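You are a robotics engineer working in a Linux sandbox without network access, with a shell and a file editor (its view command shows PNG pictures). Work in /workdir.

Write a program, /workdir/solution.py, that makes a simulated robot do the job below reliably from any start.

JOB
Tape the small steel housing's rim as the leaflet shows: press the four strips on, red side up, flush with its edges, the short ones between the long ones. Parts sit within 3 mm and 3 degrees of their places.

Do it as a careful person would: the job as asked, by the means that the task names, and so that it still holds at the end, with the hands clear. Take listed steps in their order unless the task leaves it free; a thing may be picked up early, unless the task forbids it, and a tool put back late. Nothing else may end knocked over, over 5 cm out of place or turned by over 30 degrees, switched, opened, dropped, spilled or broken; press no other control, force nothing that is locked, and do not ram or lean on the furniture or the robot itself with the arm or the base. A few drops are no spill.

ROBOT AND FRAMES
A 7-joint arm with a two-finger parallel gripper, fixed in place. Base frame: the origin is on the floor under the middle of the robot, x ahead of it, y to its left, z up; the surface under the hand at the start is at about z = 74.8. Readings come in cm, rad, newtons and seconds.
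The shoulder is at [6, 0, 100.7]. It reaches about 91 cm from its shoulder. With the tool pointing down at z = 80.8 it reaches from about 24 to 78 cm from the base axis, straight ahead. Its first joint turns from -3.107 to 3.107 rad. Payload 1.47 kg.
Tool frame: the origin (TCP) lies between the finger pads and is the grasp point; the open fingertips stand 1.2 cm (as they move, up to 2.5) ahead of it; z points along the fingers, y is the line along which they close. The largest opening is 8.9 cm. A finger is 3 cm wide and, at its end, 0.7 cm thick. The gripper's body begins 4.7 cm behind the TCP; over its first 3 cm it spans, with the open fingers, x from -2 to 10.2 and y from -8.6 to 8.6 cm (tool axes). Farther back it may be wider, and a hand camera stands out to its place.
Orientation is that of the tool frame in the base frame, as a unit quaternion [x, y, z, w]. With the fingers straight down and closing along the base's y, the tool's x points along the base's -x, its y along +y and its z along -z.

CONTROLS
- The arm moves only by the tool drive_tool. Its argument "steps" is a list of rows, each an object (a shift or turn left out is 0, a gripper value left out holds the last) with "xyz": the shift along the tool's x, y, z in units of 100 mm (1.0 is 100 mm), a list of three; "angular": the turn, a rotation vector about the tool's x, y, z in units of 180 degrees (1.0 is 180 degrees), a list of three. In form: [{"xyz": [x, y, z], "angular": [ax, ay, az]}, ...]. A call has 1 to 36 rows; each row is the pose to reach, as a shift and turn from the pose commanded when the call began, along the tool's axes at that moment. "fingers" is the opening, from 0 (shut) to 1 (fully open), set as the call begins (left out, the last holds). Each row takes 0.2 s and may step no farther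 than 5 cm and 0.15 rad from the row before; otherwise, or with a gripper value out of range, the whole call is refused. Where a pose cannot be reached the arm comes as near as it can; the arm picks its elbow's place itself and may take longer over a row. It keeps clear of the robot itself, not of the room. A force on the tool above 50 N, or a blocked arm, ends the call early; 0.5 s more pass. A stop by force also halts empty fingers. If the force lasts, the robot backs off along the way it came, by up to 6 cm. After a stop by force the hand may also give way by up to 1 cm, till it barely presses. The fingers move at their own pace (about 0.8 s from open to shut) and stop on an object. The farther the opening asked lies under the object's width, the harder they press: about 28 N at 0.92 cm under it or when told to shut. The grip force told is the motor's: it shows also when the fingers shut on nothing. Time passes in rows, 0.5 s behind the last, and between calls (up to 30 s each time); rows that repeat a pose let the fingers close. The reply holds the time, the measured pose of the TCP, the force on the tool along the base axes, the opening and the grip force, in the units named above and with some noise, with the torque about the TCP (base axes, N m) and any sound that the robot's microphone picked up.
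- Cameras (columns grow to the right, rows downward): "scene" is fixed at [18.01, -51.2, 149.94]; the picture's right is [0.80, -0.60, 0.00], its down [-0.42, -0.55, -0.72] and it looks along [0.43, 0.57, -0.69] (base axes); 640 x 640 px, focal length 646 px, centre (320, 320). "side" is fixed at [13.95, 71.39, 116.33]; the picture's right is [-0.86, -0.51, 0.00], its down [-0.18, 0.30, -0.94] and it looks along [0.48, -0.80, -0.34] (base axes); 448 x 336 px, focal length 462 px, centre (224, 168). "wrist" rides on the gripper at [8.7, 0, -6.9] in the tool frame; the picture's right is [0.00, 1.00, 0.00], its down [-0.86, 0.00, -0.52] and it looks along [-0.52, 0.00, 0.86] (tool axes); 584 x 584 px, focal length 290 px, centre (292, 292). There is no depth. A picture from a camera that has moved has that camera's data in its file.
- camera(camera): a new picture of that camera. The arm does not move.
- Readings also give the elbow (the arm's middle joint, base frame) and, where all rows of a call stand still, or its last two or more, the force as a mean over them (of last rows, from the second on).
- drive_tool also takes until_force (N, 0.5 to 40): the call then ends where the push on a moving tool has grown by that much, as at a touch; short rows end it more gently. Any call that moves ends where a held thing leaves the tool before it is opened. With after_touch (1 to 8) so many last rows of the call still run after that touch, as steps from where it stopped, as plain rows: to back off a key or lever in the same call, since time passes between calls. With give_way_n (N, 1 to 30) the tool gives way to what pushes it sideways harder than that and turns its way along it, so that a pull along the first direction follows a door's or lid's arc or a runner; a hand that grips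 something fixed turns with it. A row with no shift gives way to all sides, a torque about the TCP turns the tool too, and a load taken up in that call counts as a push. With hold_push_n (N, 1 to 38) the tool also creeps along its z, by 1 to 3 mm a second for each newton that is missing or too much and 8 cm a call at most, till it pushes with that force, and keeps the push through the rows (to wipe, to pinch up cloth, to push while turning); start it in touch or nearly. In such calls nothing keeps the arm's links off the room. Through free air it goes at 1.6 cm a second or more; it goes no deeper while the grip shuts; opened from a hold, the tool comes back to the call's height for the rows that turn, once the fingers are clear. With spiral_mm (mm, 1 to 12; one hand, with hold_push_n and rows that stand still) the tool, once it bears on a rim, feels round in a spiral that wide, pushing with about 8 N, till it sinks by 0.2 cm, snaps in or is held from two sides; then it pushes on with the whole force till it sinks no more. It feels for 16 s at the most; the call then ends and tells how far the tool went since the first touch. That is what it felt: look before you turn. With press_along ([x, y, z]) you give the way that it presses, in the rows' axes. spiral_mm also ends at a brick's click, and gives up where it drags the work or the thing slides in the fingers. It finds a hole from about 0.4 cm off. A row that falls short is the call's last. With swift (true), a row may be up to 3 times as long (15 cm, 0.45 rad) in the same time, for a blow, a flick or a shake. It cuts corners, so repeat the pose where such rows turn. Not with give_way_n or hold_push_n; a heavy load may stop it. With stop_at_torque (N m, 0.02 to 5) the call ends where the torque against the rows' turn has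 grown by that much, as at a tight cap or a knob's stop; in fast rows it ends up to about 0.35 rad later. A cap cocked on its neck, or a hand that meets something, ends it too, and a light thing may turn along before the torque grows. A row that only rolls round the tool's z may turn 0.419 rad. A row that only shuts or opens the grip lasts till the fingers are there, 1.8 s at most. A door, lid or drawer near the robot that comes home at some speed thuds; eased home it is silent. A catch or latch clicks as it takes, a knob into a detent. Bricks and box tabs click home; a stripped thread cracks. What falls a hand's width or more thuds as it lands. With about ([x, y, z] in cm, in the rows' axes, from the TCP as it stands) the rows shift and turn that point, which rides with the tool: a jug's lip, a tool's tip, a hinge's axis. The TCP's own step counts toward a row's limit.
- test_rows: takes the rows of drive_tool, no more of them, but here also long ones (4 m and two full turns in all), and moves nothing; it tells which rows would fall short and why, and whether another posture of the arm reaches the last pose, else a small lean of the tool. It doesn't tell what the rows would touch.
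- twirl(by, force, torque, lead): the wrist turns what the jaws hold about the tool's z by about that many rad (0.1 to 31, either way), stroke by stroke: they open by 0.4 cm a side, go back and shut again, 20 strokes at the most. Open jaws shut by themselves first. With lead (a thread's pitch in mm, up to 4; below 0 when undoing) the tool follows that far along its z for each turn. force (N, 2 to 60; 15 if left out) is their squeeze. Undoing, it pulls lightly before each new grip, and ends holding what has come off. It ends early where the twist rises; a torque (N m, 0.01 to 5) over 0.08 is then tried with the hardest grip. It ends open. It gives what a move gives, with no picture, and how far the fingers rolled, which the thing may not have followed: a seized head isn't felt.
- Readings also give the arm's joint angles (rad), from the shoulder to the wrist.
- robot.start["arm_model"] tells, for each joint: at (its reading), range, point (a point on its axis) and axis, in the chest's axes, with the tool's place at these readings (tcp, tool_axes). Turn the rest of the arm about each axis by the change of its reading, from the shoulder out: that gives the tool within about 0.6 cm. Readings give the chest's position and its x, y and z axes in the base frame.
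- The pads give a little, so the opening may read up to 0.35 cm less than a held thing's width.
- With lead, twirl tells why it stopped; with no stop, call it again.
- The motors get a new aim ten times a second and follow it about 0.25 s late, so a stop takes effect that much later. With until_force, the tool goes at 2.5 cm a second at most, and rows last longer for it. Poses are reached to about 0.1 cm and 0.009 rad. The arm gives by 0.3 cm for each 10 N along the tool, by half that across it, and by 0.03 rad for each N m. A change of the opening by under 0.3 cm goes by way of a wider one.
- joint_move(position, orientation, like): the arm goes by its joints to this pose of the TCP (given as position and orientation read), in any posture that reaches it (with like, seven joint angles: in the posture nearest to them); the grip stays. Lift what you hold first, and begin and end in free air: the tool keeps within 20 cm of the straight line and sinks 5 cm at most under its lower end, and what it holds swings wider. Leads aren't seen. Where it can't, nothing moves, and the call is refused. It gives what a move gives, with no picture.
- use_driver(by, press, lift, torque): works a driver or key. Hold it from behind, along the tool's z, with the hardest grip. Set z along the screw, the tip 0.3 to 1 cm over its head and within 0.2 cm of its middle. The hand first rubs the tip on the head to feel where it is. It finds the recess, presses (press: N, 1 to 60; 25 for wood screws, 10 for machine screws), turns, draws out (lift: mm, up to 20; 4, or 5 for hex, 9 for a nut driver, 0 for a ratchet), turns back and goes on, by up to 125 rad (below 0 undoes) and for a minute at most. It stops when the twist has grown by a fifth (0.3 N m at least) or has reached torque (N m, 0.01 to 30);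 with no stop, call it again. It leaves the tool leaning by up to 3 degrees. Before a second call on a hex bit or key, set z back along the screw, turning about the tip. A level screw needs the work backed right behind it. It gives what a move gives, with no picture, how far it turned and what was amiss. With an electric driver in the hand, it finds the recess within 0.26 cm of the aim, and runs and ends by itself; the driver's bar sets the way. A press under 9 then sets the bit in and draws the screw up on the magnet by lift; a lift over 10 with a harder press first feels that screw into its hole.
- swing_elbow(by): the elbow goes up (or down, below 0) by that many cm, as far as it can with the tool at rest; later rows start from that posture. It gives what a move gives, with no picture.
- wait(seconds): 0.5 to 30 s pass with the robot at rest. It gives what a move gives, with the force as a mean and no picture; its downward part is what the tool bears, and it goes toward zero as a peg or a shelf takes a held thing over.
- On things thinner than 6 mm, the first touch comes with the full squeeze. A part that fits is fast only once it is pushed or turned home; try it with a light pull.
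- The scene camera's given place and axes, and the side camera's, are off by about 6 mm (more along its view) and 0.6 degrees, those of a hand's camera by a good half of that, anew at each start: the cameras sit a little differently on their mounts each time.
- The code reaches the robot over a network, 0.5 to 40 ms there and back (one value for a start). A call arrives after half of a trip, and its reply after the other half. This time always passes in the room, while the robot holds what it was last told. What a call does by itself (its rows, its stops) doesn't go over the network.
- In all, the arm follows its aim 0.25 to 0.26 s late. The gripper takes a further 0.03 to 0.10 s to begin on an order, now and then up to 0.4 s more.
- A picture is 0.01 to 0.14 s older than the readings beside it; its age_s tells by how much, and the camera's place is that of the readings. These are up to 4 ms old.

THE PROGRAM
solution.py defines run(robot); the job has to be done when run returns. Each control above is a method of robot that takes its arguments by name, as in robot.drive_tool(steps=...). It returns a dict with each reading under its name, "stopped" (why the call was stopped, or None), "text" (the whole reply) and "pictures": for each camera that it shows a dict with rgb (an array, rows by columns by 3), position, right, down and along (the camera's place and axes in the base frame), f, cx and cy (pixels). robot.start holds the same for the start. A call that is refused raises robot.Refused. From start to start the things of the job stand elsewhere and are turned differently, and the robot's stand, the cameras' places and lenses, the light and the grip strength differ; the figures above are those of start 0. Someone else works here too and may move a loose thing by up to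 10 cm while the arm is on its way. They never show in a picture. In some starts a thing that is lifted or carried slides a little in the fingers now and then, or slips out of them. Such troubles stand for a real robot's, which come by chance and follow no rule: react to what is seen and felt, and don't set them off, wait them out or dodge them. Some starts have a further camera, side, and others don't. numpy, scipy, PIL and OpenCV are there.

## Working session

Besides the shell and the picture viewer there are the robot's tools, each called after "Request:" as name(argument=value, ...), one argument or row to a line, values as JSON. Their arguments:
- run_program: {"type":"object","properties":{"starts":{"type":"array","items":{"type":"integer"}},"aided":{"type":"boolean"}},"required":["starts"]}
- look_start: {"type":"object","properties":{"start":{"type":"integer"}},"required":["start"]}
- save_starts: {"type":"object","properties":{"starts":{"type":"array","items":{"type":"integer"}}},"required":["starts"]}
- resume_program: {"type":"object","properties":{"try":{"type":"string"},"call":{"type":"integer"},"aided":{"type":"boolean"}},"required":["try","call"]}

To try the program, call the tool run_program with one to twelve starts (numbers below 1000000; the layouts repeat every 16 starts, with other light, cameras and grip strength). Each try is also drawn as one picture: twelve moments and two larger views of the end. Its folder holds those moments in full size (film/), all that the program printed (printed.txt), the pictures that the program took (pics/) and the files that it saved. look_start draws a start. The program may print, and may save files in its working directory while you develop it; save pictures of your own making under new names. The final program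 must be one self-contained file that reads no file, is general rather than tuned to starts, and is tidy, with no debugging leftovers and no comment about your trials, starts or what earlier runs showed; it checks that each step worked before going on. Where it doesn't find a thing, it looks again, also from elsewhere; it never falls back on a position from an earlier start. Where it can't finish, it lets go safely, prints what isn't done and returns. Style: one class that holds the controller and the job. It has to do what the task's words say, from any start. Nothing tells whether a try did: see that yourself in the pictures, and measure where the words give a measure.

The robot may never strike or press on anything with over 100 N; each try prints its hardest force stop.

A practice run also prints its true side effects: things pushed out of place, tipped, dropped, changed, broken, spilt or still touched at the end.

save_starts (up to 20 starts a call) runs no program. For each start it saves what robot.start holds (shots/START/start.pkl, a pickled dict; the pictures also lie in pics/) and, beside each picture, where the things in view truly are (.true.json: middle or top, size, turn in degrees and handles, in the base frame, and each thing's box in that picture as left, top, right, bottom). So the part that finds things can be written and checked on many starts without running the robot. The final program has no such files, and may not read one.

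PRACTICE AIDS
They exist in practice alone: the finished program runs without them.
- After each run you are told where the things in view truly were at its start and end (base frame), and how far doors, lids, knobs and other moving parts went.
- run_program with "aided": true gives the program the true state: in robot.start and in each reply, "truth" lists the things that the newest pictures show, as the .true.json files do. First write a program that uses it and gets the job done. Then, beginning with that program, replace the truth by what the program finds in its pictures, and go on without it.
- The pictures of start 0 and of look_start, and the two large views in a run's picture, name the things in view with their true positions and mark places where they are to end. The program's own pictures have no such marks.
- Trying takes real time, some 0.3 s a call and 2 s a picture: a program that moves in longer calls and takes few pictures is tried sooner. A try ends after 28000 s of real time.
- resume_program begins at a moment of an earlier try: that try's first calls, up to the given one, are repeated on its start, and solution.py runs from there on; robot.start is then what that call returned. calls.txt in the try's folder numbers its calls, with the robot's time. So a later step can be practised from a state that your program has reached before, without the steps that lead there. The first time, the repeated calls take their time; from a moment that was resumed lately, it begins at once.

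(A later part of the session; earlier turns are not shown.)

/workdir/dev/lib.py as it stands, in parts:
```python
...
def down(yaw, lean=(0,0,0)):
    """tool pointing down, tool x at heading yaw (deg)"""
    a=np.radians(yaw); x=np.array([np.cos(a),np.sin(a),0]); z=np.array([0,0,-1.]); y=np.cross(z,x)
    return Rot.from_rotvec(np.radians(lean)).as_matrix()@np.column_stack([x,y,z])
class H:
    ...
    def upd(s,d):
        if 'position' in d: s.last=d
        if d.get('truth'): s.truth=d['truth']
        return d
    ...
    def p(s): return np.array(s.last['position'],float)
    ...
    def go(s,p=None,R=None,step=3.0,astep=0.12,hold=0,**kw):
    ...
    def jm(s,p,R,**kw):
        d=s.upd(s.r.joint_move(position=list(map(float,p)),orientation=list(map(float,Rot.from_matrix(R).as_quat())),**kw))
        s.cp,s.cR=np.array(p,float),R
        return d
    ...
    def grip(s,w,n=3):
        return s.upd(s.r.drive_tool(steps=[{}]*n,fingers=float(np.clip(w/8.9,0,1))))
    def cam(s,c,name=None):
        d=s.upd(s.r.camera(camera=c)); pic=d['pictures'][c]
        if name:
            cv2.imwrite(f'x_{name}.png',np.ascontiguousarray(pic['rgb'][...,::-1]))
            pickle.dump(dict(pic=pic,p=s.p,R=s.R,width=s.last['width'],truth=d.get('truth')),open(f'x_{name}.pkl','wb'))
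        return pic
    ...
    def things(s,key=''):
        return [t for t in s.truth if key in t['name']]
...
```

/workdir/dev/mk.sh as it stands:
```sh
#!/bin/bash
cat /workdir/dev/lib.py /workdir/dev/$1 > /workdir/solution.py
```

```bash
cd /workdir; cat dev/e9.py; cat dev/mont.py; ls runs; cat runs/015_start8/printed.txt | head -80; ls runs/015_start8
```

```text
def st(h,near,key):
    h.cam('wrist'); ts=h.things(key)
    if not ts: return None
    return min(ts,key=lambda t:np.linalg.norm(np.array(t['centre'][:2])-near[:2]))
def L(h,tag,key):
    t=st(h,h.p,key); d=h.last
    if t is None: print(tag,'none'); return
    print(' ',tag,'rel',np.array(t['centre'])-h.p,t['yaw'],t['tilt'],np.array(t['foot_top_z'])-h.p[2]+2.5,'w',d['width'],d['gripper_force'])
def must(h,*a,**k):
    for i in range(3):
        d=h.go(*a,**k)
        if not d['stopped']: break
def run(robot):
    h=H(robot)
    h.jm([52,-5,105],down(90)); h.cam('wrist'); T=list(h.truth); h.cam('scene'); T+=h.truth
    hs=[t for t in T if 'housing' in t['name']][0]; c=np.array(hs['centre']); zr=82.2
    jobs=[('long',c+[1.6,29.8,0],c+[-7.03,0,0],90),('long',c+[7.6,28.2,0],c+[7.03,0,0],90),('short',c+[1.5,-22.8,0],c+[0,11.03,0],0),('short',c+[7.5,-23.2,0],c+[0,-11.03,0],0)]
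    for key,g,pl,yaw in jobs:
        h.go([h.cp[0],h.cp[1],95]); h.go([g[0]-2,g[1]+2*(key!='long'),92],down(90)); h.grip(3.0)
        t=st(h,g,key); print(key,'expected',g[:2],t['centre'],t['yaw'])
        g=np.array(t['centre']); R=down(t['yaw']+180)
        if key=='long':
            h.go([g[0],g[1]-(0.3 if g[0]<c[0]+4 else -0.3),78.5],R,hold=2); h.go([h.cp[0],h.cp[1],77],step=.1,until_force=3)
        else: h.go([g[0],g[1],83],R);h.go([g[0],g[1],79.7],R,step=1,hold=2); print('  err',h.err())
        h.grip(1.68,5); L(h,'grip',key); off=(g-h.p)[1]
        must(h,[h.cp[0],h.cp[1],96 if key=='long' else 89],step=1.5); L(h,'lift',key)
        pl=pl+([0,-off,0] if key=='long' else [-off,0,0])
        must(h,[pl[0],pl[1],h.cp[2]],down(yaw),step=1.5); L(h,'over',key)
        if h.last['gripper_force']<2: print('  LOST'); continue
        must(h,[pl[0],pl[1],85.3],step=0.5,hold=2); L(h,'low',key)
        h.go([pl[0],pl[1],84.3],step=0.1,until_force=3); L(h,'touch',key)
        h.grip(2.6); h.go(h.cp+[0,0,2]); t=st(h,pl,key); print('  laid',np.array(t['centre'])-c,t['yaw'],t['foot_top_z'])
        h.grip(0.5); ax=down(yaw)[:,0]
        for s in ([0,3,6,9,10.6,-3,-6,-9,-10.6] if key=='long' else [0,2.5,4.3,-2.5,-4.3]):
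            q=np.array([t['centre'][0],t['centre'][1],86.2])+ax*s
            h.go(q); must(h,q-[0,0,1.1],step=.6)
            d=h.upd(robot.drive_tool(steps=[{}]*4,hold_push_n=12)); h.cp=h.p+[0,0,-d['force'][2]*0.03]; must(h,q); h.cp=h.p
        h.go([pl[0],pl[1],92]); t=st(h,pl,key); print('  pressed',np.array(t['centre'])-c,t['yaw'],t['foot_top_z'])
    h.go([c[0]-3,c[1],100],down(90)); h.cam('wrist','end')
import sys,cv2,numpy as np
# usage: mont.py out cols size files...
out,cols,size=sys.argv[1],int(sys.argv[2]),int(sys.argv[3]); ims=[]
for f in sys.argv[4:]:
    crop=None
    if '@' in f: f,c=f.split('@'); crop=list(map(int,c.split(',')))
    im=cv2.imread(f)
    if crop: im=im[crop[1]:crop[3],crop[0]:crop[2]]
    k=size/max(im.shape[:2]); im=cv2.resize(im,None,fx=k,fy=k,interpolation=cv2.INTER_CUBIC if k>1 else cv2.INTER_AREA)
    ims.append((im,f.split('/')[-1]))
Hh=max(i.shape[0] for i,_ in ims); W=max(i.shape[1] for i,_ in ims); o=[]
for im,n in ims:
    c=np.zeros((Hh,W,3),np.uint8); c[:im.shape[0],:im.shape[1]]=im; cv2.putText(c,n,(3,14),0,0.45,(0,255,255),1); o.append(c)
while len(o)%cols: o.append(np.zeros_like(o[0]))
cv2.imwrite(out,np.vstack([np.hstack(o[i:i+cols]) for i in range(0,len(o),cols)]))
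002_start7
003_start0
004_start0
005_start0
006_start0
007_start0
008_start0
009_start0
010_start0
011_start0
012_start0
012_start1
012_start10
012_start4
012_start7
012_start9
013_start0
013_start1
013_start4
014_start0
014_start11
014_start12
014_start13
014_start4
014_start7
014_start8
015_start8
 t 5.6 p [54.96, -0.02, 94.98] q [0.706, 0.708, 0.001, -0.001] F [-0.9, 0.2, -0.6] w 8.89 g 0.1 stop None j [-0.159, 0.084, 0.162, 1.993, -0.01, 1.065, -1.564]
[ 0.4 -0.8  0.4] [-0.5  0.4 -0.7] [ 0.1 -0.2  0.5] [ 0.1 -0.1 -0.9] [ 0.3 -0.2  0.3]
[-0.   0.4 -0.3] [ 0.8 -0.4  0.4] [-0.5  0.3 -0.6] [ 0.7 -0.2  0.5] [-0.4 -0.3 -0.3]
[0.4 0.5 0. ] [-0.   0.3 -0.4] [-0.5 -0.7  0.5] [ 0.8 -0.3 -0.5] [-0.2  0.4 -0.4]
[ 0.3  0.  -0.8] [0.2 0.1 0.4] [0.2 0.1 0.3] [0.2 0.1 0.3] [-0.8 -0.1 -0.1]
[-0.5  1.4  0.8] [ 0.5 -0.8 -0.8] [0. 1. 0.] [ 0.2 -0.3  0. ] [ 0.2 -0.3  0.1]
[-0.5  0.9 -0.2] [ 0.2  0.3 -0.1] [ 0.2  0.4 -0. ] [ 0.6 -1.  -0.3] [-0.2  0.8 -0. ]
 t 43.6 p [69.88, 28.55, 82.95] q [0.707, 0.707, -0.001, -0.001] F [0.0, -0.2, -0.6] w 8.89 g 0.0 stop None j [0.3, 1.023, 0.251, 0.902, -0.225, 1.243, -1.063]
{'stopped': None, 'text': 'would fall short: row 8, 9, 10 (row 8: the arm is stretched; short by 0.9 cm and 0.0 rad; no clear posture reaches the last pose from here; it does with the tool turned by [0.192, -0.192, 0.0] rad about the base axes)', 'would fall short': 'row 8, 9, 10 (row 8: the arm is stretched; short by 0.9 cm and 0.0 rad; no clear posture reaches the last pose from here; it does with the tool turned by [0.192, -0.192, 0.0] rad about the base axes)', 'truth': [{'name': 'long foam tape strip', 'centre': [58.9, 30.1, 77.7], 'size': [23.8, 1.9, 0.2], 'yaw': -90.0, 'tilt': 7, 'foot_top_z': [74.8, 80.7]}, {'name': 'long foam tape strip', 'centre': [64.9, 28.5, 77.7], 'size':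 [23.8, 1.9, 0.2], 'yaw': -90.0, 'tilt': 7, 'foot_top_z': [74.8, 80.7]}, {'name': 'short foam tape strip', 'centre': [58.8, -22.5, 78.1], 'size': [11.4, 1.9, 0.2], 'yaw': -91.0, 'tilt': 0, 'foot_top_z': [77.9, 78.2]}, {'name': 'short foam tape strip', 'centre': [64.8, -22.9, 78.1], 'size': [11.4, 1.9, 0.2], 'yaw': -88.0, 'tilt': 0, 'foot_top_z': [77.9, 78.2]}, {'name': 'small steel housing', 'centre': [57.3, 0.3, 78.7], 'size': [24.0, 16.0, 7.0], 'yaw': -90.0, 'tilt': 0, 'foot_top_z': [75.2, 82.2]}, {'name': 'taping leaflet', 'centre': [87.4, -4.7, 87.3], 'size': [42.0, 19.3, 26.5], 'yaw': -91.0, 'tilt': 0, 'foot_top_z': [74.0, 100.5]}], 'pictures': {}}
 t 45.8 p [69.9, 28.56, 94.17] q [0.707, 0.707, 0.002, 0.001] F [-0.3, -0.6, 0.3] w 8.89 g 0.0 stop None j [0.377, 1.115, 0.215, 0.398, -0.194, 1.632, -1.112]
time_s: 45.8
position: [69.9, 28.56, 94.17]
orientation: [0.707, 0.707, 0.002, 0.001]
force: [-0.3, -0.6, 0.3]
moment: [0.01, -0.01, -0.03]
width: 8.89
gripper_force: 0.0
joint angles: [0.377, 1.115, 0.215, 0.398, -0.194, 1.632, -1.112]
elbow: [32.14, 11.24, 108.91]
out of reach, approached as far as the arm can: row 8 (row 8: t
 t 48.6 p [54.9, 0.03, 92.02] q [0.707, 0.708, 0.003, 0.001] F [0.3, -0.2, -0.1] w 8.89 g 0.0 stop None j [-0.18, 0.112, 0.185, 2.051, -0.021, 0.977, -1.559]
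bench [ 42.02 -14.97  76.53]
1.6 0 76.51 [1.5, -0.2, 0.2] [-0.21 -0.01 t0 w1.55 g0.0] [-4.21 -4.01 t0 w1.55 g0.0] [-4.22 -4.02 t0 w1.55 g0.0]
1.0 0 76.5 [-0.8, -1.0, 4.6] [-0.20 0.00 t0 w0.99 g0.6] [-3.99 -3.79 t0 w0.91 g0.0] [-3.95 -3.75 t0 w0.91 g0.1]
1.6 1.4 76.51 [0.1, -1.3, 4.0] [-0.19 0.01 t0 w1.62 g0.1] [-4.01 -3.81 t0 w1.62 g0.0] [-3.97 -3.77 t0 w1.62 g0.1]
1.0 1.4 76.49 [-1.2, 0.2, 4.2] [-0.22 -0.02 t0 w1.01 g0.4] [-3.98 -3.78 t0 w1.01 g0.0] [-3.98 -3.78 t0 w1.01 g0.0]
1.3 0 76.5 [-1.7, -0.3, 4.1] [-0.23 -0.03 t0 w1.32 g0.5] [-4.02 -3.82 t0 w1.32 g0.0] [-3.96 -3.76 t0 w1.32 g0.0]
calls.txt
film
film.png
pics
printed.txt
solution.py
x_s1.pkl
x_s1.png
x_s2.pkl
x_s2.png
x_s3.pkl
x_s3.png
x_s4.pkl
x_s4.png
x_s5.pkl
x_s5.png
x_s6.pkl
x_s6.png
```

```bash
cd /workdir; ls runs/015_start8/pics | head -50; cat runs/015_start8/calls.txt | sed -n 30,80p | cut -c1-200; grep -l "74.1" runs/*/printed.txt; cat shots/8/pics/*scene.true.json | head -120
```

```text
000_scene.json
000_scene.png
000_side.json
000_side.png
000_wrist.json
000_wrist.png
064_wrist.json
064_wrist.png
069_wrist.json
069_wrist.png
071_wrist.json
071_wrist.png
075_wrist.json
075_wrist.png
079_wrist.json
079_wrist.png
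084_wrist.json
084_wrist.png
086_wrist.json
086_wrist.png
089_wrist.json
089_wrist.png
094_wrist.json
094_wrist.png
099_wrist.json
099_wrist.png
101_wrist.json
101_wrist.png
104_wrist.json
104_wrist.png
109_wrist.json
109_wrist.png
114_wrist.json
114_wrist.png
116_wrist.json
116_wrist.png
119_wrist.json
119_wrist.png
124_wrist.json
124_wrist.png
129_wrist.json
129_wrist.png
131_wrist.json
131_wrist.png
134_wrist.json
134_wrist.png
140_scene.json
140_scene.png
141_side.json
141_side.png
30 33.1 s drive_tool
31 33.8 s drive_tool
32 35.5 s drive_tool
33 36.5 s drive_tool
34 37.4 s drive_tool
35 38.3 s drive_tool
36 39.2 s drive_tool
37 39.9 s drive_tool
38 42.0 s drive_tool
39 43.6 s drive_tool
40 43.6 s test_rows
41 45.8 s drive_tool
42 48.6 s drive_tool
43 50.7 s drive_tool
44 52.5 s drive_tool
45 54.8 s drive_tool
46 56.5 s drive_tool
47 57.3 s drive_tool
48 59.2 s drive_tool
49 60.8 s drive_tool
50 63.7 s drive_tool
51 65.0 s drive_tool
52 65.9 s drive_tool
53 66.0 s camera
54 67.3 s drive_tool
55 69.8 s drive_tool
56 71.7 s drive_tool
57 71.7 s camera
58 73.0 s drive_tool
59 73.0 s camera
60 73.9 s drive_tool
61 74.8 s drive_tool
62 74.8 s camera
63 75.8 s drive_tool
64 77.1 s drive_tool
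65 78.0 s drive_tool
66 78.0 s camera
67 79.3 s drive_tool
68 82.3 s drive_tool
69 84.0 s drive_tool
70 84.0 s camera
71 85.3 s drive_tool
72 85.4 s camera
73 86.3 s drive_tool
74 87.2 s drive_tool
75 87.2 s camera
76 88.2 s drive_tool
77 89.7 s drive_tool
78 90.6 s drive_tool
79 90.6 s camera
80 91.9 s drive_tool
runs/014_start4/printed.txt
{"time_s": 0.0, "things": [{"name": "long foam tape strip", "centre": [58.9, 30.1, 77.7], "size": [23.8, 1.9, 0.2], "yaw": -90.0, "tilt": 7, "foot_top_z": [74.8, 80.7], "box": [217, 260, 286, 326]}, {"name": "long foam tape strip", "centre": [64.9, 28.5, 77.7], "size": [23.8, 1.9, 0.2], "yaw": -90.0, "tilt": 7, "foot_top_z": [74.8, 80.7], "box": [251, 260, 324, 316]}, {"name": "short foam tape strip", "centre": [58.8, -22.5, 78.1], "size": [11.4, 1.9, 0.2], "yaw": -91.0, "tilt": 0, "foot_top_z": [77.9, 78.2], "box": [415, 452, 483, 512]}, {"name": "short foam tape strip", "centre": [64.8, -22.9, 78.1], "size": [11.4, 1.9, 0.2], "yaw": -88.0, "tilt": 0, "foot_top_z": [77.9, 78.2], "box": [452, 439, 524, 495]}, {"name": "small steel housing", "centre": [57.3, 0.3, 78.7], "size": [24.0, 16.0, 7.0], "yaw": -90.0, "tilt": 0, "foot_top_z": [75.2, 82.2], "box": [248, 316, 438, 475]}]}
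```

View /workdir/runs/015_start8/film.png

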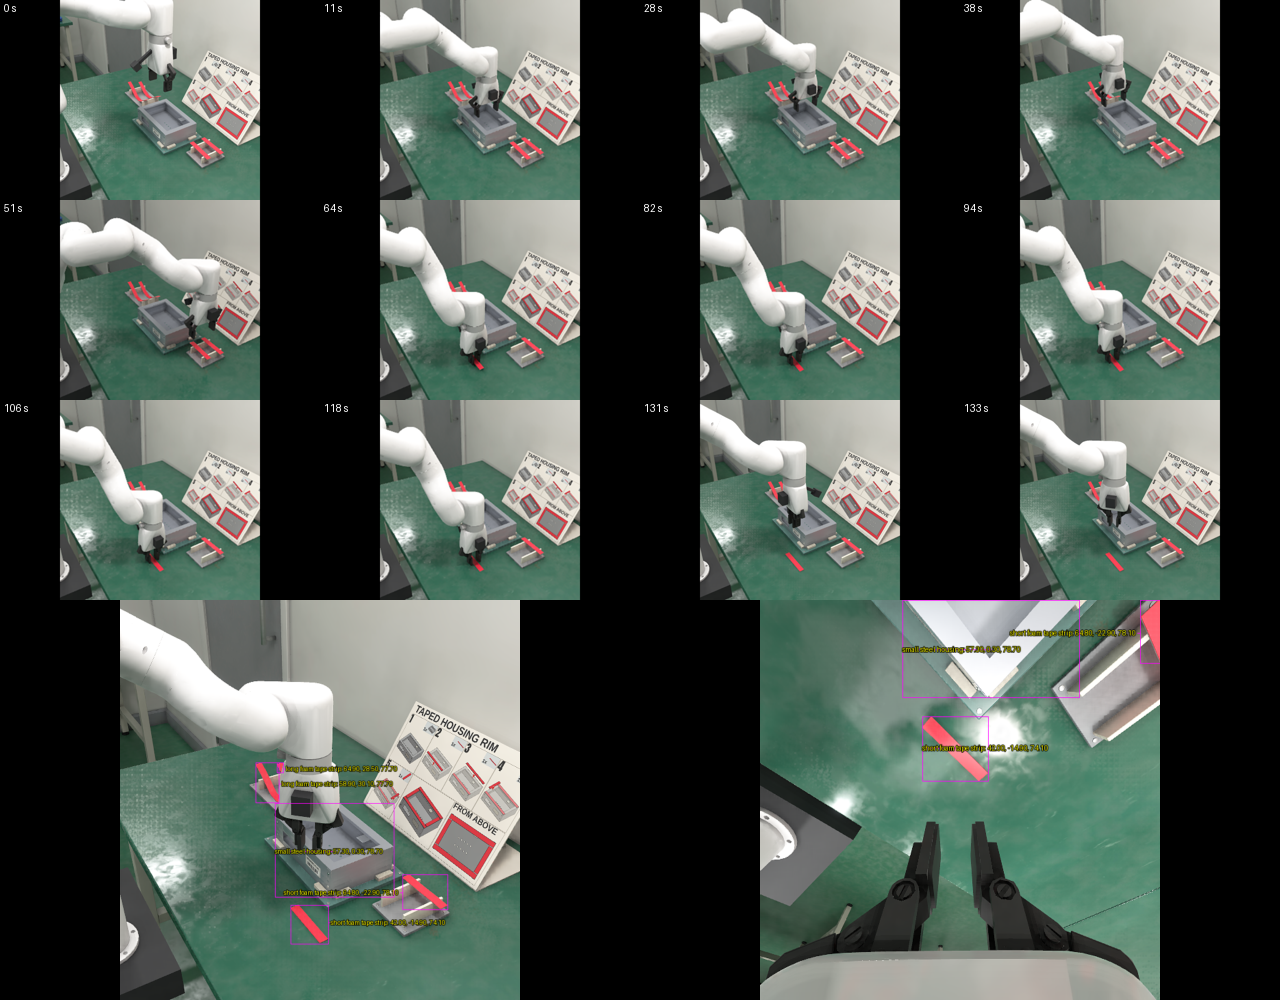

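```bash
cd /workdir; cat > dev/e13.py <<'E'
def st(h,near,key):
    h.cam('wrist'); ts=h.things(key)
    return min(ts,key=lambda t:np.linalg.norm(np.array(t['centre'][:2])-near[:2])) if ts else None
def L(h,key):
    t=st(h,h.p,key); d=h.last
    if t is None: return 'none'
    return f"[z{h.p[2]:.2f} {t['foot_top_z']} t{t['tilt']} w{d['width']} g{d['gripper_force']} F{d['force'][2]}]"
def run(robot):
    h=H(robot)
    h.jm([55,0,95],down(90),like=[0,0.2,0,1.8,0,1.2,-1.57])
    g=np.array([58.8,-22.5,78.1]); h.go([g[0],g[1],88]); h.grip(3); h.go([g[0],g[1],79.6],step=1); h.grip(1.0,4); h.go(h.cp+[0,0,3]); h.go([42,-15,82]); h.go([42,-15,77.5],step=1); h.go([42,-15,76],step=.1,until_force=3); print('bench',h.p)
    h.grip(3); h.go(h.cp+[0,0,4])
    for op,push,off,mode in ((1.6,6,0,'hp'),(1.0,6,0,'hp'),(1.6,15,0,'hp'),(1.0,15,1.4,'hp'),(1.6,25,1.4,'hp'),(1.6,0.3,0,'pos'),(1.0,0.5,1.4,'pos'),(1.6,0.8,1.4,'pos')):
        t=st(h,h.p,'short'); g=np.array(t['centre']); h.go([g[0],g[1]+off,77.3],down(t['yaw']+180 if t['yaw']<0 else t['yaw']),step=1); h.grip(2.6); h.go([g[0],g[1]+off,76],step=.1,until_force=3); z=h.p[2]
        if mode=='hp':
            h.upd(robot.drive_tool(steps=[{}]*4,hold_push_n=push)); a0=(h.p[2],h.last['force'][2])
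            h.upd(robot.drive_tool(steps=[{}]*6,hold_push_n=push,fingers=op/8.9))
        else:
            h.go(h.cp-[0,0,push],step=.2); a0=(h.p[2],h.last['force'][2]); h.grip(op,5)
        a=L(h,'short'); h.cam('wrist',f'{mode}{op}_{push}'); h.cp=h.p+[0,0,-h.last['force'][2]*0.03]; h.go(h.cp+[0,0,4],step=.5); b=L(h,'short'); h.go(h.cp+[0,5,0]); h.go(h.cp+[0,-5,0]); print(op,push,off,mode,z,a0,a,b,L(h,'short'))
        h.go([h.cp[0],h.cp[1],77.2]); h.grip(3); h.go(h.cp+[0,0,4])
E
dev/mk.sh e13.py
```

```text
(no output)
```

Request:
run_program(
  starts=[8],
  aided=true,
)

```text
start 8: the program ran to its end; ended at 141 s after 139 calls; force stops 0; side effects: none; picture: runs/016_start8/film.png
truly, at the start (base frame, cm): long foam tape strip middle [58.9, 30.1, 77.7], turned -90.0 degrees; long foam tape strip middle [64.9, 28.5, 77.7], turned -90.0 degrees; short foam tape strip middle [58.8, -22.5, 78.1], turned -91.0 degrees; short foam tape strip middle [64.8, -22.9, 78.1], turned -88.0 degrees; small steel housing middle [57.3, 0.3, 78.7], turned -90.0 degrees
truly, at the end (base frame, cm): long foam tape strip middle [58.9, 30.1, 77.7], turned -90.0 degrees; long foam tape strip middle [64.9, 28.5, 77.7], turned -90.0 degrees; short foam tape strip middle [42.0, -15.0, 74.1], turned -90.0 degrees; short foam tape strip middle [64.8, -22.9, 78.1], turned -88.0 degrees; small steel housing middle [57.3, 0.3, 78.7], turned -90.0 degrees
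bench [ 41.97 -15.04  76.52]
STOP stopped in row 4: the held thing left the tool; the commanded pose is now the measured one
1.6 6 0 hp 76.53 (np.float64(76.52), 4.6) [z76.68 [74.0, 74.2] t0 w1.66 g1.8 F9.0] [z77.20 [74.0, 74.2] t0 w1.59 g0.0 F0.4] [z77.10 [74.0, 74.2] t0 w1.59 g0.0 F0.6]
1.0 6 0 hp 76.51 (np.float64(76.51), 5.7) [z76.69 [74.0, 74.2] t0 w0.95 g0.0 F5.2] [z80.43 [74.0, 74.2] t0 w0.95 g0.0 F0.5] [z80.49 [74.0, 74.2] t0 w0.95 g0.1 F0.1]
STOP stopped in row 4: the held thing left the tool; the commanded pose is now the measured one
1.6 15 0 hp 76.52 (np.float64(76.51), 13.4) [z76.53 [74.0, 74.2] t0 w1.87 g6.2 F15.4] [z77.04 [74.0, 74.2] t0 w1.63 g0.0 F0.9] [z76.89 [74.0, 74.2] t0 w1.63 g0.0 F-1.0]
STOP stopped in row 4: the held thing left the tool; the commanded pose is now the measured one
1.0 15 1.4 hp 76.51 (np.float64(76.49), 14.7) [z76.70 [74.0, 74.2] t0 w1.04 g1.6 F16.5] [z76.89 [74.0, 74.2] t0 w0.95 g0.1 F0.2] [z76.88 [74.0, 74.2] t0 w0.95 g0.2 F0.1]
1.6 25 1.4 hp 76.5 (np.float64(76.49), 26.5) [z76.70 [74.0, 74.2] t0 w1.65 g0.7 F4.5] [z80.55 [74.0, 74.2] t0 w1.65 g0.2 F-0.5] [z80.53 [74.0, 74.2] t0 w1.65 g0.0 F0.1]
1.6 0.3 0 pos 76.52 (np.float64(76.52), 6.5) [z76.72 [74.0, 74.2] t0 w1.61 g0.5 F-0.1] [z80.71 [74.0, 74.2] t0 w1.61 g0.0 F0.7] [z80.73 [74.0, 74.2] t0 w1.61 g0.0 F-0.7]
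STOP stopped in row 4: the held thing left the tool; the commanded pose is now the measured one
1.0 0.5 1.4 pos 76.52 (np.float64(76.5), 11.9) [z76.70 [74.0, 74.2] t0 w1.13 g3.0 F17.3] [z77.26 [74.0, 74.2] t0 w0.93 g0.1 F0.0] [z77.25 [74.0, 74.2] t0 w0.93 g0.1 F0.7]
1.6 0.8 1.4 pos 76.5 (np.float64(76.49), 18.8) [z76.68 [74.0, 74.2] t0 w1.6 g0.3 F5.1] [z80.53 [74.0, 74.2] t0 w1.6 g0.0 F-0.8] [z80.52 [74.0, 74.2] t0 w1.6 g0.2 F0.9]
```

```bash
cd /workdir; cat > dev/e14.py <<'E'
def st(h,near,key):
    h.cam('wrist'); ts=h.things(key)
    return min(ts,key=lambda t:np.linalg.norm(np.array(t['centre'][:2])-near[:2])) if ts else None
def tip(h): return h.p+h.R[:,2]*2.5
def L(h,key):
    t=st(h,tip(h),key); d=h.last
    if t is None: return 'none'
    return f"[z{h.p[2]:.2f} {t['foot_top_z']} t{t['tilt']} w{d['width']} g{d['gripper_force']} F{d['force'][2]}]"
def pose(g,yaw,pitch,hgt):
    R=down(yaw)@Rot.from_rotvec([0,np.radians(pitch),0]).as_matrix()
    c=R@np.array([1.5*np.sign(-R[2,0]) if pitch else 0,0,2.5])
    return np.array([g[0],g[1],74+hgt])-c,R
def run(robot):
    h=H(robot)
    h.jm([55,0,95],down(90),like=[0,0.2,0,1.8,0,1.2,-1.57])
    h.grip(2.6)
    for pitch in (0,5,10,20,30,45,-10,-30):
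        p,R=pose([40,10],90,pitch,0.6); h.go(p+[0,0,2],R); h.go(p,hold=1); h.go(p-[0,0,1.5],step=.1,until_force=3); print('pitch',pitch,'corner z',(h.p-p)[2]+0.6, h.last['force']); h.go(p+[0,0,2])
    h.go([50,-10,95],down(90))
    c=[t for t in (h.cam('wrist'),h.things('housing'))[1]][0]['centre']
    V={0:[(20,1.7,0),(20,1.4,0),(10,1.7,0),(10,1.0,0),(20,1.0,0)],1:[(40,1.7,0),(40,1.4,0),(30,1.7,0),(30,1.0,0),(0,1.7,0)]}
    for k,(dx,dy) in enumerate(((1.5,-22.8),(7.5,-23.2))):
        g=np.array([c[0]+dx,c[1]+dy,78.1]); h.go([g[0],g[1],90],down(90)); h.grip(3); h.go([g[0],g[1],79.6],step=1); h.grip(1.0,4); h.go(h.cp+[0,0,6]); h.go([42-k*7,-15,85]); h.go([42-k*7,-15,77.0],step=1)
        h.grip(3); h.go(h.cp+[0,0,4])
        for pitch,op,off in V[k]:
            t=st(h,tip(h),'short'); g=np.array(t['centre']); p,R=pose(g+[0,off,0],t['yaw']+180 if t['yaw']<0 else t['yaw'],pitch,0.6)
            h.go(p+[0,0,2],R); h.grip(2.6); h.go(p,hold=1); h.go(p-[0,0,1.5],step=.1,until_force=3); z=h.p[2]
            h.go(h.cp-[0,0,.2],step=.2); a0=(h.p[2],h.last['force'][2]); h.grip(op,5)
            a=L(h,'short'); h.cam('wrist',f'p{pitch}_{op}'); h.go(h.cp+[0,0,4],step=.5); b=L(h,'short'); h.go(h.cp+[0,5,0]); h.go(h.cp+[0,-5,0]); print(pitch,op,off,z,a0,a,b,L(h,'short'))
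            h.go(p+[0,0,.3]); h.grip(3); h.go(h.cp+[0,0,4])
        h.go(h.cp+[0,0,10])
E
dev/mk.sh e14.py
```

```text
(no output)
```

Request:
run_program(
  starts=[8],
  aided=true,
)

```text
start 8: the program ran to its end; ended at 226 s after 226 calls; force stops 0; side effects: none; picture: runs/017_start8/film.png
truly, at the start (base frame, cm): long foam tape strip middle [58.9, 30.1, 77.7], turned -90.0 degrees; long foam tape strip middle [64.9, 28.5, 77.7], turned -90.0 degrees; short foam tape strip middle [58.8, -22.5, 78.1], turned -91.0 degrees; short foam tape strip middle [64.8, -22.9, 78.1], turned -88.0 degrees; small steel housing middle [57.3, 0.3, 78.7], turned -90.0 degrees
truly, at the end (base frame, cm): long foam tape strip middle [58.9, 30.1, 77.7], turned -90.0 degrees; long foam tape strip middle [64.9, 28.5, 77.7], turned -90.0 degrees; short foam tape strip middle [42.0, -15.0, 74.1], turned -90.0 degrees; short foam tape strip middle [34.9, -15.0, 74.1], turned -90.0 degrees; small steel housing middle [57.3, 0.3, 78.7], turned -90.0 degrees
P stopped in row 4: the held thing left the tool; the commanded pose is now the measured one
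20 1.7 0 76.89 (np.float64(76.88), 5.3) [z76.89 [74.0, 74.2] t0 w1.87 g4.9 F6.0] [z77.83 [74.0, 74.2] t0 w1.68 g0.1 F-0.7] [z77.76 [74.0, 74.2] t0 w1.68 g0.1 F0.0]
STOP stopped in row 4: the held thing left the tool; the commanded pose is now the measured one
20 1.4 0 76.88 (np.float64(76.88), 5.4) [z76.90 [74.0, 74.2] t0 w1.88 g12.1 F4.6] [z77.84 [74.0, 74.2] t0 w1.39 g0.0 F0.5] [z77.83 [74.0, 74.2] t0 w1.39 g0.1 F-0.8]
STOP stopped in row 4: the held thing left the tool; the commanded pose is now the measured one
10 1.7 0 76.73 (np.float64(76.71), 4.3) [z76.73 [74.0, 74.2] t0 w1.89 g4.4 F5.5] [z77.54 [74.0, 74.2] t0 w1.75 g0.0 F0.5] [z77.50 [74.0, 74.2] t0 w1.75 g0.2 F0.2]
STOP stopped in row 5: the held thing left the tool; the commanded pose is now the measured one
10 1.0 0 76.73 (np.float64(76.72), 5.2) [z76.73 [74.0, 74.2] t0 w1.89 g21.5 F5.6] [z77.89 [74.0, 74.2] t0 w1.03 g0.0 F-0.4] [z77.95 [74.0, 74.2] t0 w1.03 g0.0 F0.4]
STOP stopped in row 5: the held thing left the tool; the commanded pose is now the measured one
20 1.0 0 76.87 (np.float64(76.87), 4.2) [z76.89 [74.0, 74.2] t0 w1.86 g20.1 F4.8] [z78.20 [74.0, 74.2] t0 w1.06 g0.0 F0.0] [z78.15 [74.0, 74.2] t0 w1.06 g0.0 F-0.6]
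40 1.7 0 76.89 (np.float64(76.88), 6.5) [z76.87 [74.0, 74.3] t1 w1.87 g5.3 F5.2] [z80.72 [76.9, 78.1] t1 w1.87 g4.9 F0.3] [z80.61 [76.8, 78.0] t1 w1.87 g5.2 F-0.4]
STOP stopped in row 4: the held thing left the tool; the commanded pose is now the measured one
40 1.4 0 76.88 (np.float64(76.87), 6.6) [z76.89 [74.0, 74.2] t0 w1.87 g13.8 F7.0] [z78.01 [74.0, 74.2] t0 w1.36 g0.1 F0.0] [z78.03 [74.0, 74.2] t0 w1.28 g0.0 F-0.6]
STOP stopped in row 4: the held thing left the tool; the commanded pose is now the measured one
30 1.7 0 76.93 (np.float64(76.92), 6.2) [z76.94 [74.0, 74.2] t0 w1.88 g5.5 F5.4] [z77.69 [74.0, 74.2] t0 w1.68 g0.0 F0.0] [z77.66 [74.0, 74.2] t0 w1.68 g0.1 F0.3]
STOP stopped in row 4: the held thing left the tool; the commanded pose is now the measured one
30 1.0 0 76.91 (np.float64(76.9), 5.1) [z76.94 [74.0, 74.2] t0 w1.87 g21.7 F4.4] [z77.81 [74.0, 74.2] t0 w1.05 g0.0 F-0.2] [z77.79 [74.0, 74.2] t0 w1.05 g0.0 F0.5]
STOP stopped in row 3: the held thing left the tool; the commanded pose is now the measured one
0 1.7 0 76.52 (np.float64(76.5), 5.7) [z76.56 [74.0, 74.2] t0 w1.89 g3.2 F8.5] [z76.90 [74.0, 74.2] t0 w1.68 g0.0 F0.7] [z76.92 [74.0, 74.2] t0 w1.68 g0.1 F0.4]
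```

```bash
cd /workdir; head -12 runs/017_start8/printed.txt | cut -c1-200; python3 dev/mont.py v.png 3 500 runs/017_start8/x_p40_1.7.png@200,230,390,420 runs/017_start8/x_p20_1.7.png@200,230,390,420 runs/017_start8/x_p0_1.7.png@200,230,390,420
```

```text
pitch 0 corner z 0.040000000000011915 [-0.1, 1.0, 0.3]
pitch 5 corner z -0.011220359350852527 [0.0, -0.3, 0.4]
pitch 10 corner z 0.017508350969086428 [0.2, -1.0, 1.4]
pitch 20 corner z 0.01773823304673383 [0.5, 0.0, 0.5]
pitch 30 corner z 0.004936490538915428 [-0.3, 0.0, 0.7]
pitch 45 corner z 0.001572875253819439 [0.6, -0.5, 0.5]
pitch -10 corner z -0.002491649030909593 [-0.6, 0.2, 0.1]
pitch -30 corner z -0.005063509461089688 [-0.3, -0.6, 0.7]
STOP stopped in row 4: the held thing left the tool; the commanded pose is now the measured one
20 1.7 0 76.89 (np.float64(76.88), 5.3) [z76.89 [74.0, 74.2] t0 w1.87 g4.9 F6.0] [z77.83 [74.0, 74.2] t0 w1.68 g0.1 F-0.7] [z77.76 [74.0, 74.2] t0 w1.68 g0.1 F0.0]
STOP stopped in row 4: the held thing left the tool; the commanded pose is now the measured one
20 1.4 0 76.88 (np.float64(76.88), 5.4) [z76.90 [74.0, 74.2] t0 w1.88 g12.1 F4.6] [z77.84 [74.0, 74.2] t0 w1.39 g0.0 F0.5] [z77.83 [74.0, 74.2] t0 w1.39 g0.1 F-0.8]
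```

View /workdir/v.png

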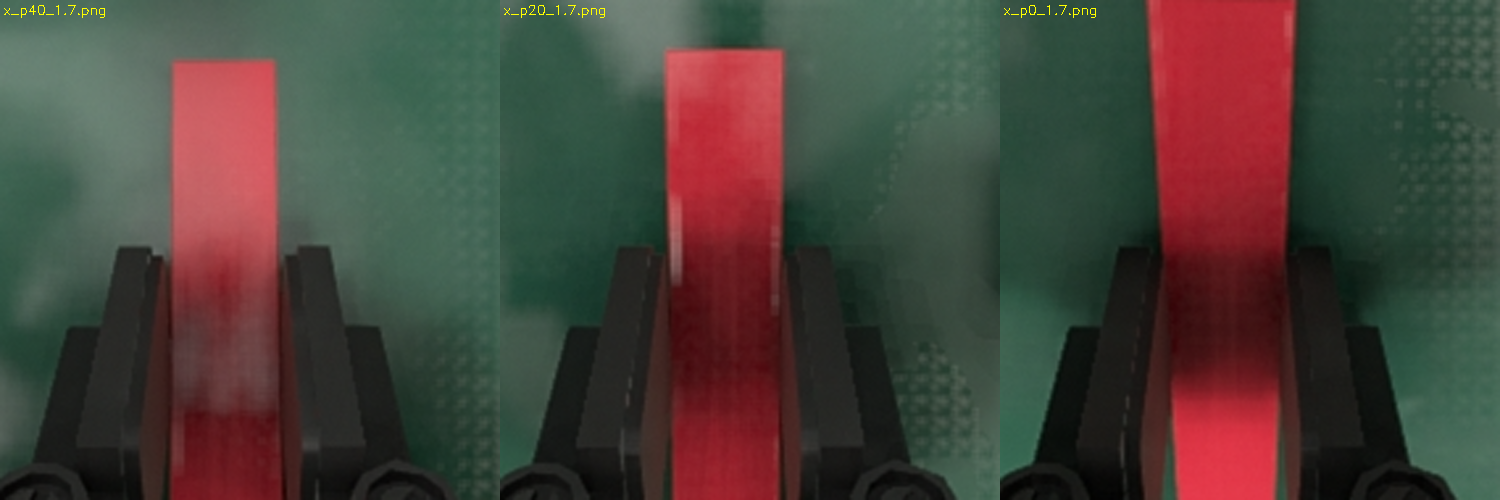

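```bash
cd /workdir; cat > dev/e15.py <<'E'
def st(h,near,key):
    h.cam('wrist'); ts=h.things(key)
    return min(ts,key=lambda t:np.linalg.norm(np.array(t['centre'][:2])-near[:2])) if ts else None
def tip(h): return h.p+h.R[:,2]*2.5
def L(h,key):
    t=st(h,tip(h),key); d=h.last
    if t is None: return 'none'
    return f"[z{h.p[2]:.2f} {t['foot_top_z']} t{t['tilt']} w{d['width']} g{d['gripper_force']} F{d.get('mean force',d['force'])[2]}]"
def pose(g,yaw,pitch,hgt):
    R=down(yaw)@Rot.from_rotvec([0,np.radians(pitch),0]).as_matrix()
    c=R@np.array([1.5*np.sign(-R[2,0]) if pitch else 0,0,2.5])
    return np.array([g[0],g[1],74+hgt])-c,R
def run(robot):
    h=H(robot)
    h.jm([50,-10,95],down(90),like=[0,0.2,0,1.8,0,1.2,-1.57])
    c=[t for t in (h.cam('wrist'),h.things('housing'))[1]][0]['centre']
    V={0:[(20,1.7,1.4,0),(20,1.0,1.4,0),(20,1.7,4.5,0),(40,1.0,1.4,0)],1:[(55,1.7,1.4,0),(55,1.0,1.4,0),(40,1.7,1.4,0.2),(40,1.7,-1.4,0),(40,1.7,0,0)]}
    for k,(dx,dy) in enumerate(((1.5,-22.8),(7.5,-23.2))):
        g=np.array([c[0]+dx,c[1]+dy,78.1]); h.go([g[0],g[1],90],down(90)); h.grip(3); h.go([g[0],g[1],79.6],step=1); h.grip(1.0,4); h.go(h.cp+[0,0,6]); h.go([42-k*7,-15,85]); h.go([42-k*7,-15,77.0],step=1)
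        h.grip(3); h.go(h.cp+[0,0,4])
        for pitch,op,off,push in V[k]:
            t=st(h,tip(h),'short'); g=np.array(t['centre']); p,R=pose(g+[0,off,0],t['yaw']+180 if t['yaw']<0 else t['yaw'],pitch,0.6)
            h.go(p+[0,0,2],R); h.grip(2.6); h.go(p,hold=1); h.go(p-[0,0,1.5],step=.1,until_force=3); z=h.p[2]
            h.go(h.cp-[0,0,push],step=.2,hold=2); h.grip(op,5)
            print(pitch,op,off,push,z,L(h,'short'))
            for i in range(5):
                d=h.go(h.cp+[0,0,.1 if i<3 else .3],hold=2); print('    ',L(h,'short'))
                if d['stopped'] or d['gripper_force']<1: break
            h.go(h.cp+[0,0,4],step=.5); b=L(h,'short'); h.go(h.cp+[0,5,0]); h.go(h.cp+[0,-5,0]); print('  ',b,L(h,'short'))
            h.go(p+[0,0,.3]); h.grip(3); h.go(h.cp+[0,0,4])
        h.go(h.cp+[0,0,10])
E
dev/mk.sh e15.py
```

```text
(no output)
```

Request:
run_program(
  starts=[8],
  aided=true,
)

```text
start 8: the program ran to its end; ended at 222 s after 236 calls; force stops 0; side effects: none; picture: runs/018_start8/film.png
truly, at the start (base frame, cm): long foam tape strip middle [58.9, 30.1, 77.7], turned -90.0 degrees; long foam tape strip middle [64.9, 28.5, 77.7], turned -90.0 degrees; short foam tape strip middle [58.8, -22.5, 78.1], turned -91.0 degrees; short foam tape strip middle [64.8, -22.9, 78.1], turned -88.0 degrees; small steel housing middle [57.3, 0.3, 78.7], turned -90.0 degrees
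truly, at the end (base frame, cm): long foam tape strip middle [58.9, 30.1, 77.7], turned -90.0 degrees; long foam tape strip middle [64.9, 28.5, 77.7], turned -90.0 degrees; short foam tape strip middle [42.0, -14.8, 74.2], turned -90.0 degrees; short foam tape strip middle [34.8, -15.1, 74.1], turned -89.0 degrees; small steel housing middle [57.3, 0.3, 78.7], turned -90.0 degrees
4.1, 79.2] t32 w1.87 g3.6 F0.3]
40 1.0 1.4 0 76.91 [z76.90 [74.0, 74.2] t0 w1.87 g21.8 F0.44]
     [z77.00 [74.0, 74.3] t2 w1.87 g22.3 F0.62]
     [z77.13 [74.0, 74.5] t4 w1.87 g22.1 F0.08]
     [z77.14 [74.0, 74.5] t4 w1.87 g21.8 F0.26]
     [z77.50 [74.0, 74.8] t7 w1.87 g21.9 F0.53]
     [z77.71 [74.0, 75.0] t9 w1.87 g22.0 F-0.4]
   [z81.72 [75.6, 79.1] t22 w1.87 g22.4 F-0.2] [z81.78 [75.6, 79.1] t22 w1.87 g21.7 F0.7]
55 1.7 1.4 0 76.7 [z76.68 [74.0, 74.2] t0 w1.9 g5.1 F0.06]
     [z76.69 [74.0, 74.2] t0 w1.9 g5.7 F-3.19]
     [z76.72 [74.0, 74.2] t0 w1.9 g5.0 F-5.51]
     [z76.78 [74.0, 74.2] t0 w1.9 g5.4 F-5.45]
STOP stopped in row 3: the held thing left the tool; the commanded pose is now the measured one
     [z77.10 [74.0, 74.2] t0 w1.66 g0.0 F0.39]
   [z81.12 [74.0, 74.2] t0 w1.66 g0.0 F1.0] [z81.12 [74.0, 74.2] t0 w1.66 g0.0 F-0.4]
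55 1.0 1.4 0 76.69 [z76.69 [74.0, 74.2] t0 w1.87 g23.1 F1.19]
     [z76.69 [74.0, 74.2] t0 w1.87 g23.2 F-3.15]
     [z76.70 [74.0, 74.2] t0 w1.87 g23.2 F-8.08]
     [z76.71 [74.0, 74.2] t0 w1.87 g23.4 F-7.55]
     [z76.83 [74.0, 74.2] t0 w1.84 g20.6 F-19.16]
STOP stopped in row 1: the held thing left the tool; the commanded pose is now the measured one
     [z77.47 [74.0, 74.2] t0 w0.95 g0.1 F0.1]
   [z81.46 [74.0, 74.2] t0 w0.95 g0.0 F-0.1] [z81.42 [74.0, 74.2] t0 w0.95 g0.1 F0.1]
40 1.7 1.4 0.2 76.92 [z76.92 [74.0, 74.2] t0 w1.89 g4.8 F6.18]
     [z76.92 [74.0, 74.2] t0 w1.89 g5.4 F2.58]
     [z76.92 [74.0, 74.2] t0 w1.89 g5.6 F-0.33]
     [z76.93 [74.0, 74.2] t0 w1.89 g5.0 F-3.2]
STOP stopped in row 3: the held thing left the tool; the commanded pose is now the measured one
     [z77.19 [74.0, 74.2] t0 w1.67 g0.1 F0.38]
   [z81.21 [74.0, 74.2] t0 w1.67 g0.1 F-0.1] [z81.20 [74.0, 74.2] t0 w1.67 g0.1 F-0.1]
40 1.7 -1.4 0 76.89 [z76.90 [74.0, 74.2] t0 w1.86 g5.3 F0.51]
     [z76.91 [74.0, 74.2] t0 w1.86 g5.4 F-3.17]
     [z76.98 [74.0, 74.2] t0 w1.86 g4.2 F-5.23]
STOP stopped in row 2: the held thing left the tool; the commanded pose is now the measured one
     [z77.15 [74.0, 74.2] t0 w1.69 g0.1 F0.3]
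   [z81.22 [74.0, 74.2] t0 w1.69 g0.0 F0.4] [z81.14 [74.0, 74.2] t0 w1.69 g0.0 F-0.8]
40 1.7 0 0 76.89 [z76.88 [74.0, 74.2] t0 w1.89 g6.0 F-0.06]
     [z76.89 [74.0, 74.2] t0 w1.89 g5.9 F-0.09]
STOP stopped in row 3: the held thing left the tool; the commanded pose is now the measured one
     [z77.12 [74.0, 74.2] t0 w1.66 g0.0 F-1.11]
   [z81.11 [74.0, 74.2] t0 w1.66 g0.1 F-0.1] [z81.12 [74.0, 74.2] t0 w1.66 g0.1 F-0.7]
```

```bash
cd /workdir; cat runs/018_start8/printed.txt | cut -c1-200
```

```text
20 1.7 1.4 0 76.87 [z76.89 [74.0, 74.2] t0 w1.88 g4.7 F0.32]
     [z76.92 [74.0, 74.2] t0 w1.88 g5.4 F-0.05]
STOP stopped in row 1: the held thing left the tool; the commanded pose is now the measured one
     [z77.17 [74.0, 74.2] t0 w1.68 g0.1 F0.1]
   [z81.04 [74.0, 74.2] t0 w1.68 g0.1 F-0.1] [z80.99 [74.0, 74.2] t0 w1.68 g0.1 F-0.4]
20 1.0 1.4 0 76.87 [z76.89 [74.0, 74.2] t0 w1.86 g21.8 F0.98]
     [z76.89 [74.0, 74.2] t0 w1.86 g21.6 F0.24]
     [z76.89 [74.0, 74.2] t0 w1.86 g21.6 F-0.36]
     [z76.89 [74.0, 74.2] t0 w1.86 g20.9 F-3.66]
     [z76.91 [74.0, 74.2] t0 w1.86 g22.0 F-13.02]
STOP stopped in row 3: the held thing left the tool; the commanded pose is now the measured one
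     [z78.16 [74.0, 74.3] t0 w0.97 g0.2 F1.41]
   [z82.14 [74.0, 74.3] t0 w0.97 g0.1 F-1.1] [z82.07 [74.0, 74.3] t0 w0.97 g0.1 F0.3]
20 1.7 4.5 0 76.87 [z76.88 [74.0, 74.3] t0 w1.87 g3.8 F0.3]
     [z76.88 [74.0, 74.3] t0 w1.87 g3.5 F0.37]
     [z76.95 [74.0, 74.3] t0 w1.87 g3.2 F-1.83]
     [z76.99 [74.0, 74.4] t0 w1.87 g2.9 F-1.63]
     [z77.32 [74.0, 74.8] t4 w1.87 g3.4 F0.04]
     [z77.64 [74.0, 75.1] t8 w1.87 g3.3 F-0.08]
   [z81.74 [74.0, 79.2] t34 w1.87 g3.9 F-0.3] [z81.65 [74.1, 79.2] t32 w1.87 g3.6 F0.3]
40 1.0 1.4 0 76.91 [z76.90 [74.0, 74.2] t0 w1.87 g21.8 F0.44]
     [z77.00 [74.0, 74.3] t2 w1.87 g22.3 F0.62]
     [z77.13 [74.0, 74.5] t4 w1.87 g22.1 F0.08]
     [z77.14 [74.0, 74.5] t4 w1.87 g21.8 F0.26]
     [z77.50 [74.0, 74.8] t7 w1.87 g21.9 F0.53]
     [z77.71 [74.0, 75.0] t9 w1.87 g22.0 F-0.4]
   [z81.72 [75.6, 79.1] t22 w1.87 g22.4 F-0.2] [z81.78 [75.6, 79.1] t22 w1.87 g21.7 F0.7]
55 1.7 1.4 0 76.7 [z76.68 [74.0, 74.2] t0 w1.9 g5.1 F0.06]
     [z76.69 [74.0, 74.2] t0 w1.9 g5.7 F-3.19]
     [z76.72 [74.0, 74.2] t0 w1.9 g5.0 F-5.51]
     [z76.78 [74.0, 74.2] t0 w1.9 g5.4 F-5.45]
STOP stopped in row 3: the held thing left the tool; the commanded pose is now the measured one
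     [z77.10 [74.0, 74.2] t0 w1.66 g0.0 F0.39]
   [z81.12 [74.0, 74.2] t0 w1.66 g0.0 F1.0] [z81.12 [74.0, 74.2] t0 w1.66 g0.0 F-0.4]
55 1.0 1.4 0 76.69 [z76.69 [74.0, 74.2] t0 w1.87 g23.1 F1.19]
     [z76.69 [74.0, 74.2] t0 w1.87 g23.2 F-3.15]
     [z76.70 [74.0, 74.2] t0 w1.87 g23.2 F-8.08]
     [z76.71 [74.0, 74.2] t0 w1.87 g23.4 F-7.55]
     [z76.83 [74.0, 74.2] t0 w1.84 g20.6 F-19.16]
STOP stopped in row 1: the held thing left the tool; the commanded pose is now the measured one
     [z77.47 [74.0, 74.2] t0 w0.95 g0.1 F0.1]
   [z81.46 [74.0, 74.2] t0 w0.95 g0.0 F-0.1] [z81.42 [74.0, 74.2] t0 w0.95 g0.1 F0.1]
40 1.7 1.4 0.2 76.92 [z76.92 [74.0, 74.2] t0 w1.89 g4.8 F6.18]
     [z76.92 [74.0, 74.2] t0 w1.89 g5.4 F2.58]
     [z76.92 [74.0, 74.2] t0 w1.89 g5.6 F-0.33]
     [z76.93 [74.0, 74.2] t0 w1.89 g5.0 F-3.2]
STOP stopped in row 3: the held thing left the tool; the commanded pose is now the measured one
     [z77.19 [74.0, 74.2] t0 w1.67 g0.1 F0.38]
   [z81.21 [74.0, 74.2] t0 w1.67 g0.1 F-0.1] [z81.20 [74.0, 74.2] t0 w1.67 g0.1 F-0.1]
40 1.7 -1.4 0 76.89 [z76.90 [74.0, 74.2] t0 w1.86 g5.3 F0.51]
     [z76.91 [74.0, 74.2] t0 w1.86 g5.4 F-3.17]
     [z76.98 [74.0, 74.2] t0 w1.86 g4.2 F-5.23]
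STOP stopped in row 2: the held thing left the tool; the commanded pose is now the measured one
     [z77.15 [74.0, 74.2] t0 w1.69 g0.1 F0.3]
   [z81.22 [74.0, 74.2] t0 w1.69 g0.0 F0.4] [z81.14 [74.0, 74.2] t0 w1.69 g0.0 F-0.8]
40 1.7 0 0 76.89 [z76.88 [74.0, 74.2] t0 w1.89 g6.0 F-0.06]
     [z76.89 [74.0, 74.2] t0 w1.89 g5.9 F-0.09]
STOP stopped in row 3: the held thing left the tool; the commanded pose is now the measured one
     [z77.12 [74.0, 74.2] t0 w1.66 g0.0 F-1.11]
   [z81.11 [74.0, 74.2] t0 w1.66 g0.1 F-0.1] [z81.12 [74.0, 74.2] t0 w1.66 g0.1 F-0.7]
```

```bash
cd /workdir; cat > dev/e16.py <<'E'
def st(h,near,key):
    h.cam('wrist'); ts=h.things(key)
    return min(ts,key=lambda t:np.linalg.norm(np.array(t['centre'][:2])-near[:2])) if ts else None
def tip(h): return h.p+h.R[:,2]*2.5
def L(h,key):
    t=st(h,tip(h),key); d=h.last
    if t is None: return 'none'
    return f"[z{h.p[2]:.2f} {t['centre']} {t['foot_top_z']} y{t['yaw']} t{t['tilt']} w{d['width']} g{d['gripper_force']} F{d.get('mean force',d['force'])}]"
def pose(g,yaw,pitch,hgt):
    R=down(yaw)@Rot.from_rotvec([0,np.radians(pitch),0]).as_matrix()
    c=R@np.array([1.5*np.sign(-R[2,0]) if pitch else 0,0,2.5])
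    return np.array([g[0],g[1],74+hgt])-c,R
def shove(h,tag):
    t=st(h,tip(h),'short'); g=np.array(t['centre']); p,R=pose(g+[-0.3,0,0],90,15,0.6)
    h.go(p+[0,0,2],R); h.grip(3.0); h.go(p,hold=1); h.go(p-[0,0,1.5],step=.1,until_force=3)
    h.go(h.cp+[0.0,0,0],hold=2); h.go(h.cp+[-0.9,0,0],step=.1,hold=3); print(tag,'shove from',g,L(h,'short')); h.go(h.cp+[.5,0,0]); h.go(h.cp+[0,0,3])
def pinch(h,tag,pitch,op,up,off=1.4):
    t=st(h,tip(h),'short'); g=np.array(t['centre']); p,R=pose(g+[0,off,0],t['yaw']+180 if t['yaw']<0 else t['yaw'],pitch,0.6)
    h.go(p+[0,0,2],R); h.grip(2.6); h.go(p,hold=1); h.go(p-[0,0,1.5],step=.1,until_force=3)
    h.go(h.cp+[0,0,up],hold=3); z=(h.p[2],h.last['mean force'][2]); h.grip(op,5); a=(h.p[2],h.last['mean force'][2],h.last['width'],h.last['gripper_force'])
    d=h.go(h.cp+[0,0,1.5],step=.1,until_force=4); print(tag,pitch,op,up,z,a,d['stopped'],L(h,'short'))
    if not d['stopped']: h.go(p-[0,0,.45],step=.2)
    h.grip(3); h.go(h.cp+[0,0,3])
def run(robot):
    h=H(robot)
    h.jm([50,-10,95],down(90),like=[0,0.2,0,1.8,0,1.2,-1.57])
    c=[t for t in (h.cam('wrist'),h.things('housing'))[1]][0]['centre']
    for k,(dx,dy) in enumerate(((1.5,-22.8),(7.5,-23.2))):
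        g=np.array([c[0]+dx,c[1]+dy,78.1]); h.go([g[0],g[1],90],down(90)); h.grip(3); h.go([g[0],g[1],79.6],step=1); h.grip(1.0,4); h.go(h.cp+[0,0,6]); h.go([42-k*7,-15,85]); h.go([42-k*7,-15,(77.0,86)[k]],step=1)
        h.grip(3); h.go(h.cp+[0,0,4]); shove(h,'fallen'); h.upd(robot.wait(seconds=20)); shove(h,'waited')
        for i in range(3):
            pinch(h,'pinch',(15,30)[k],(1.7,1.5,1.0)[i],0.07)
        shove(h,'after')
        h.go(h.cp+[0,0,10])
E
dev/mk.sh e16.py
```

```text
(no output)
```

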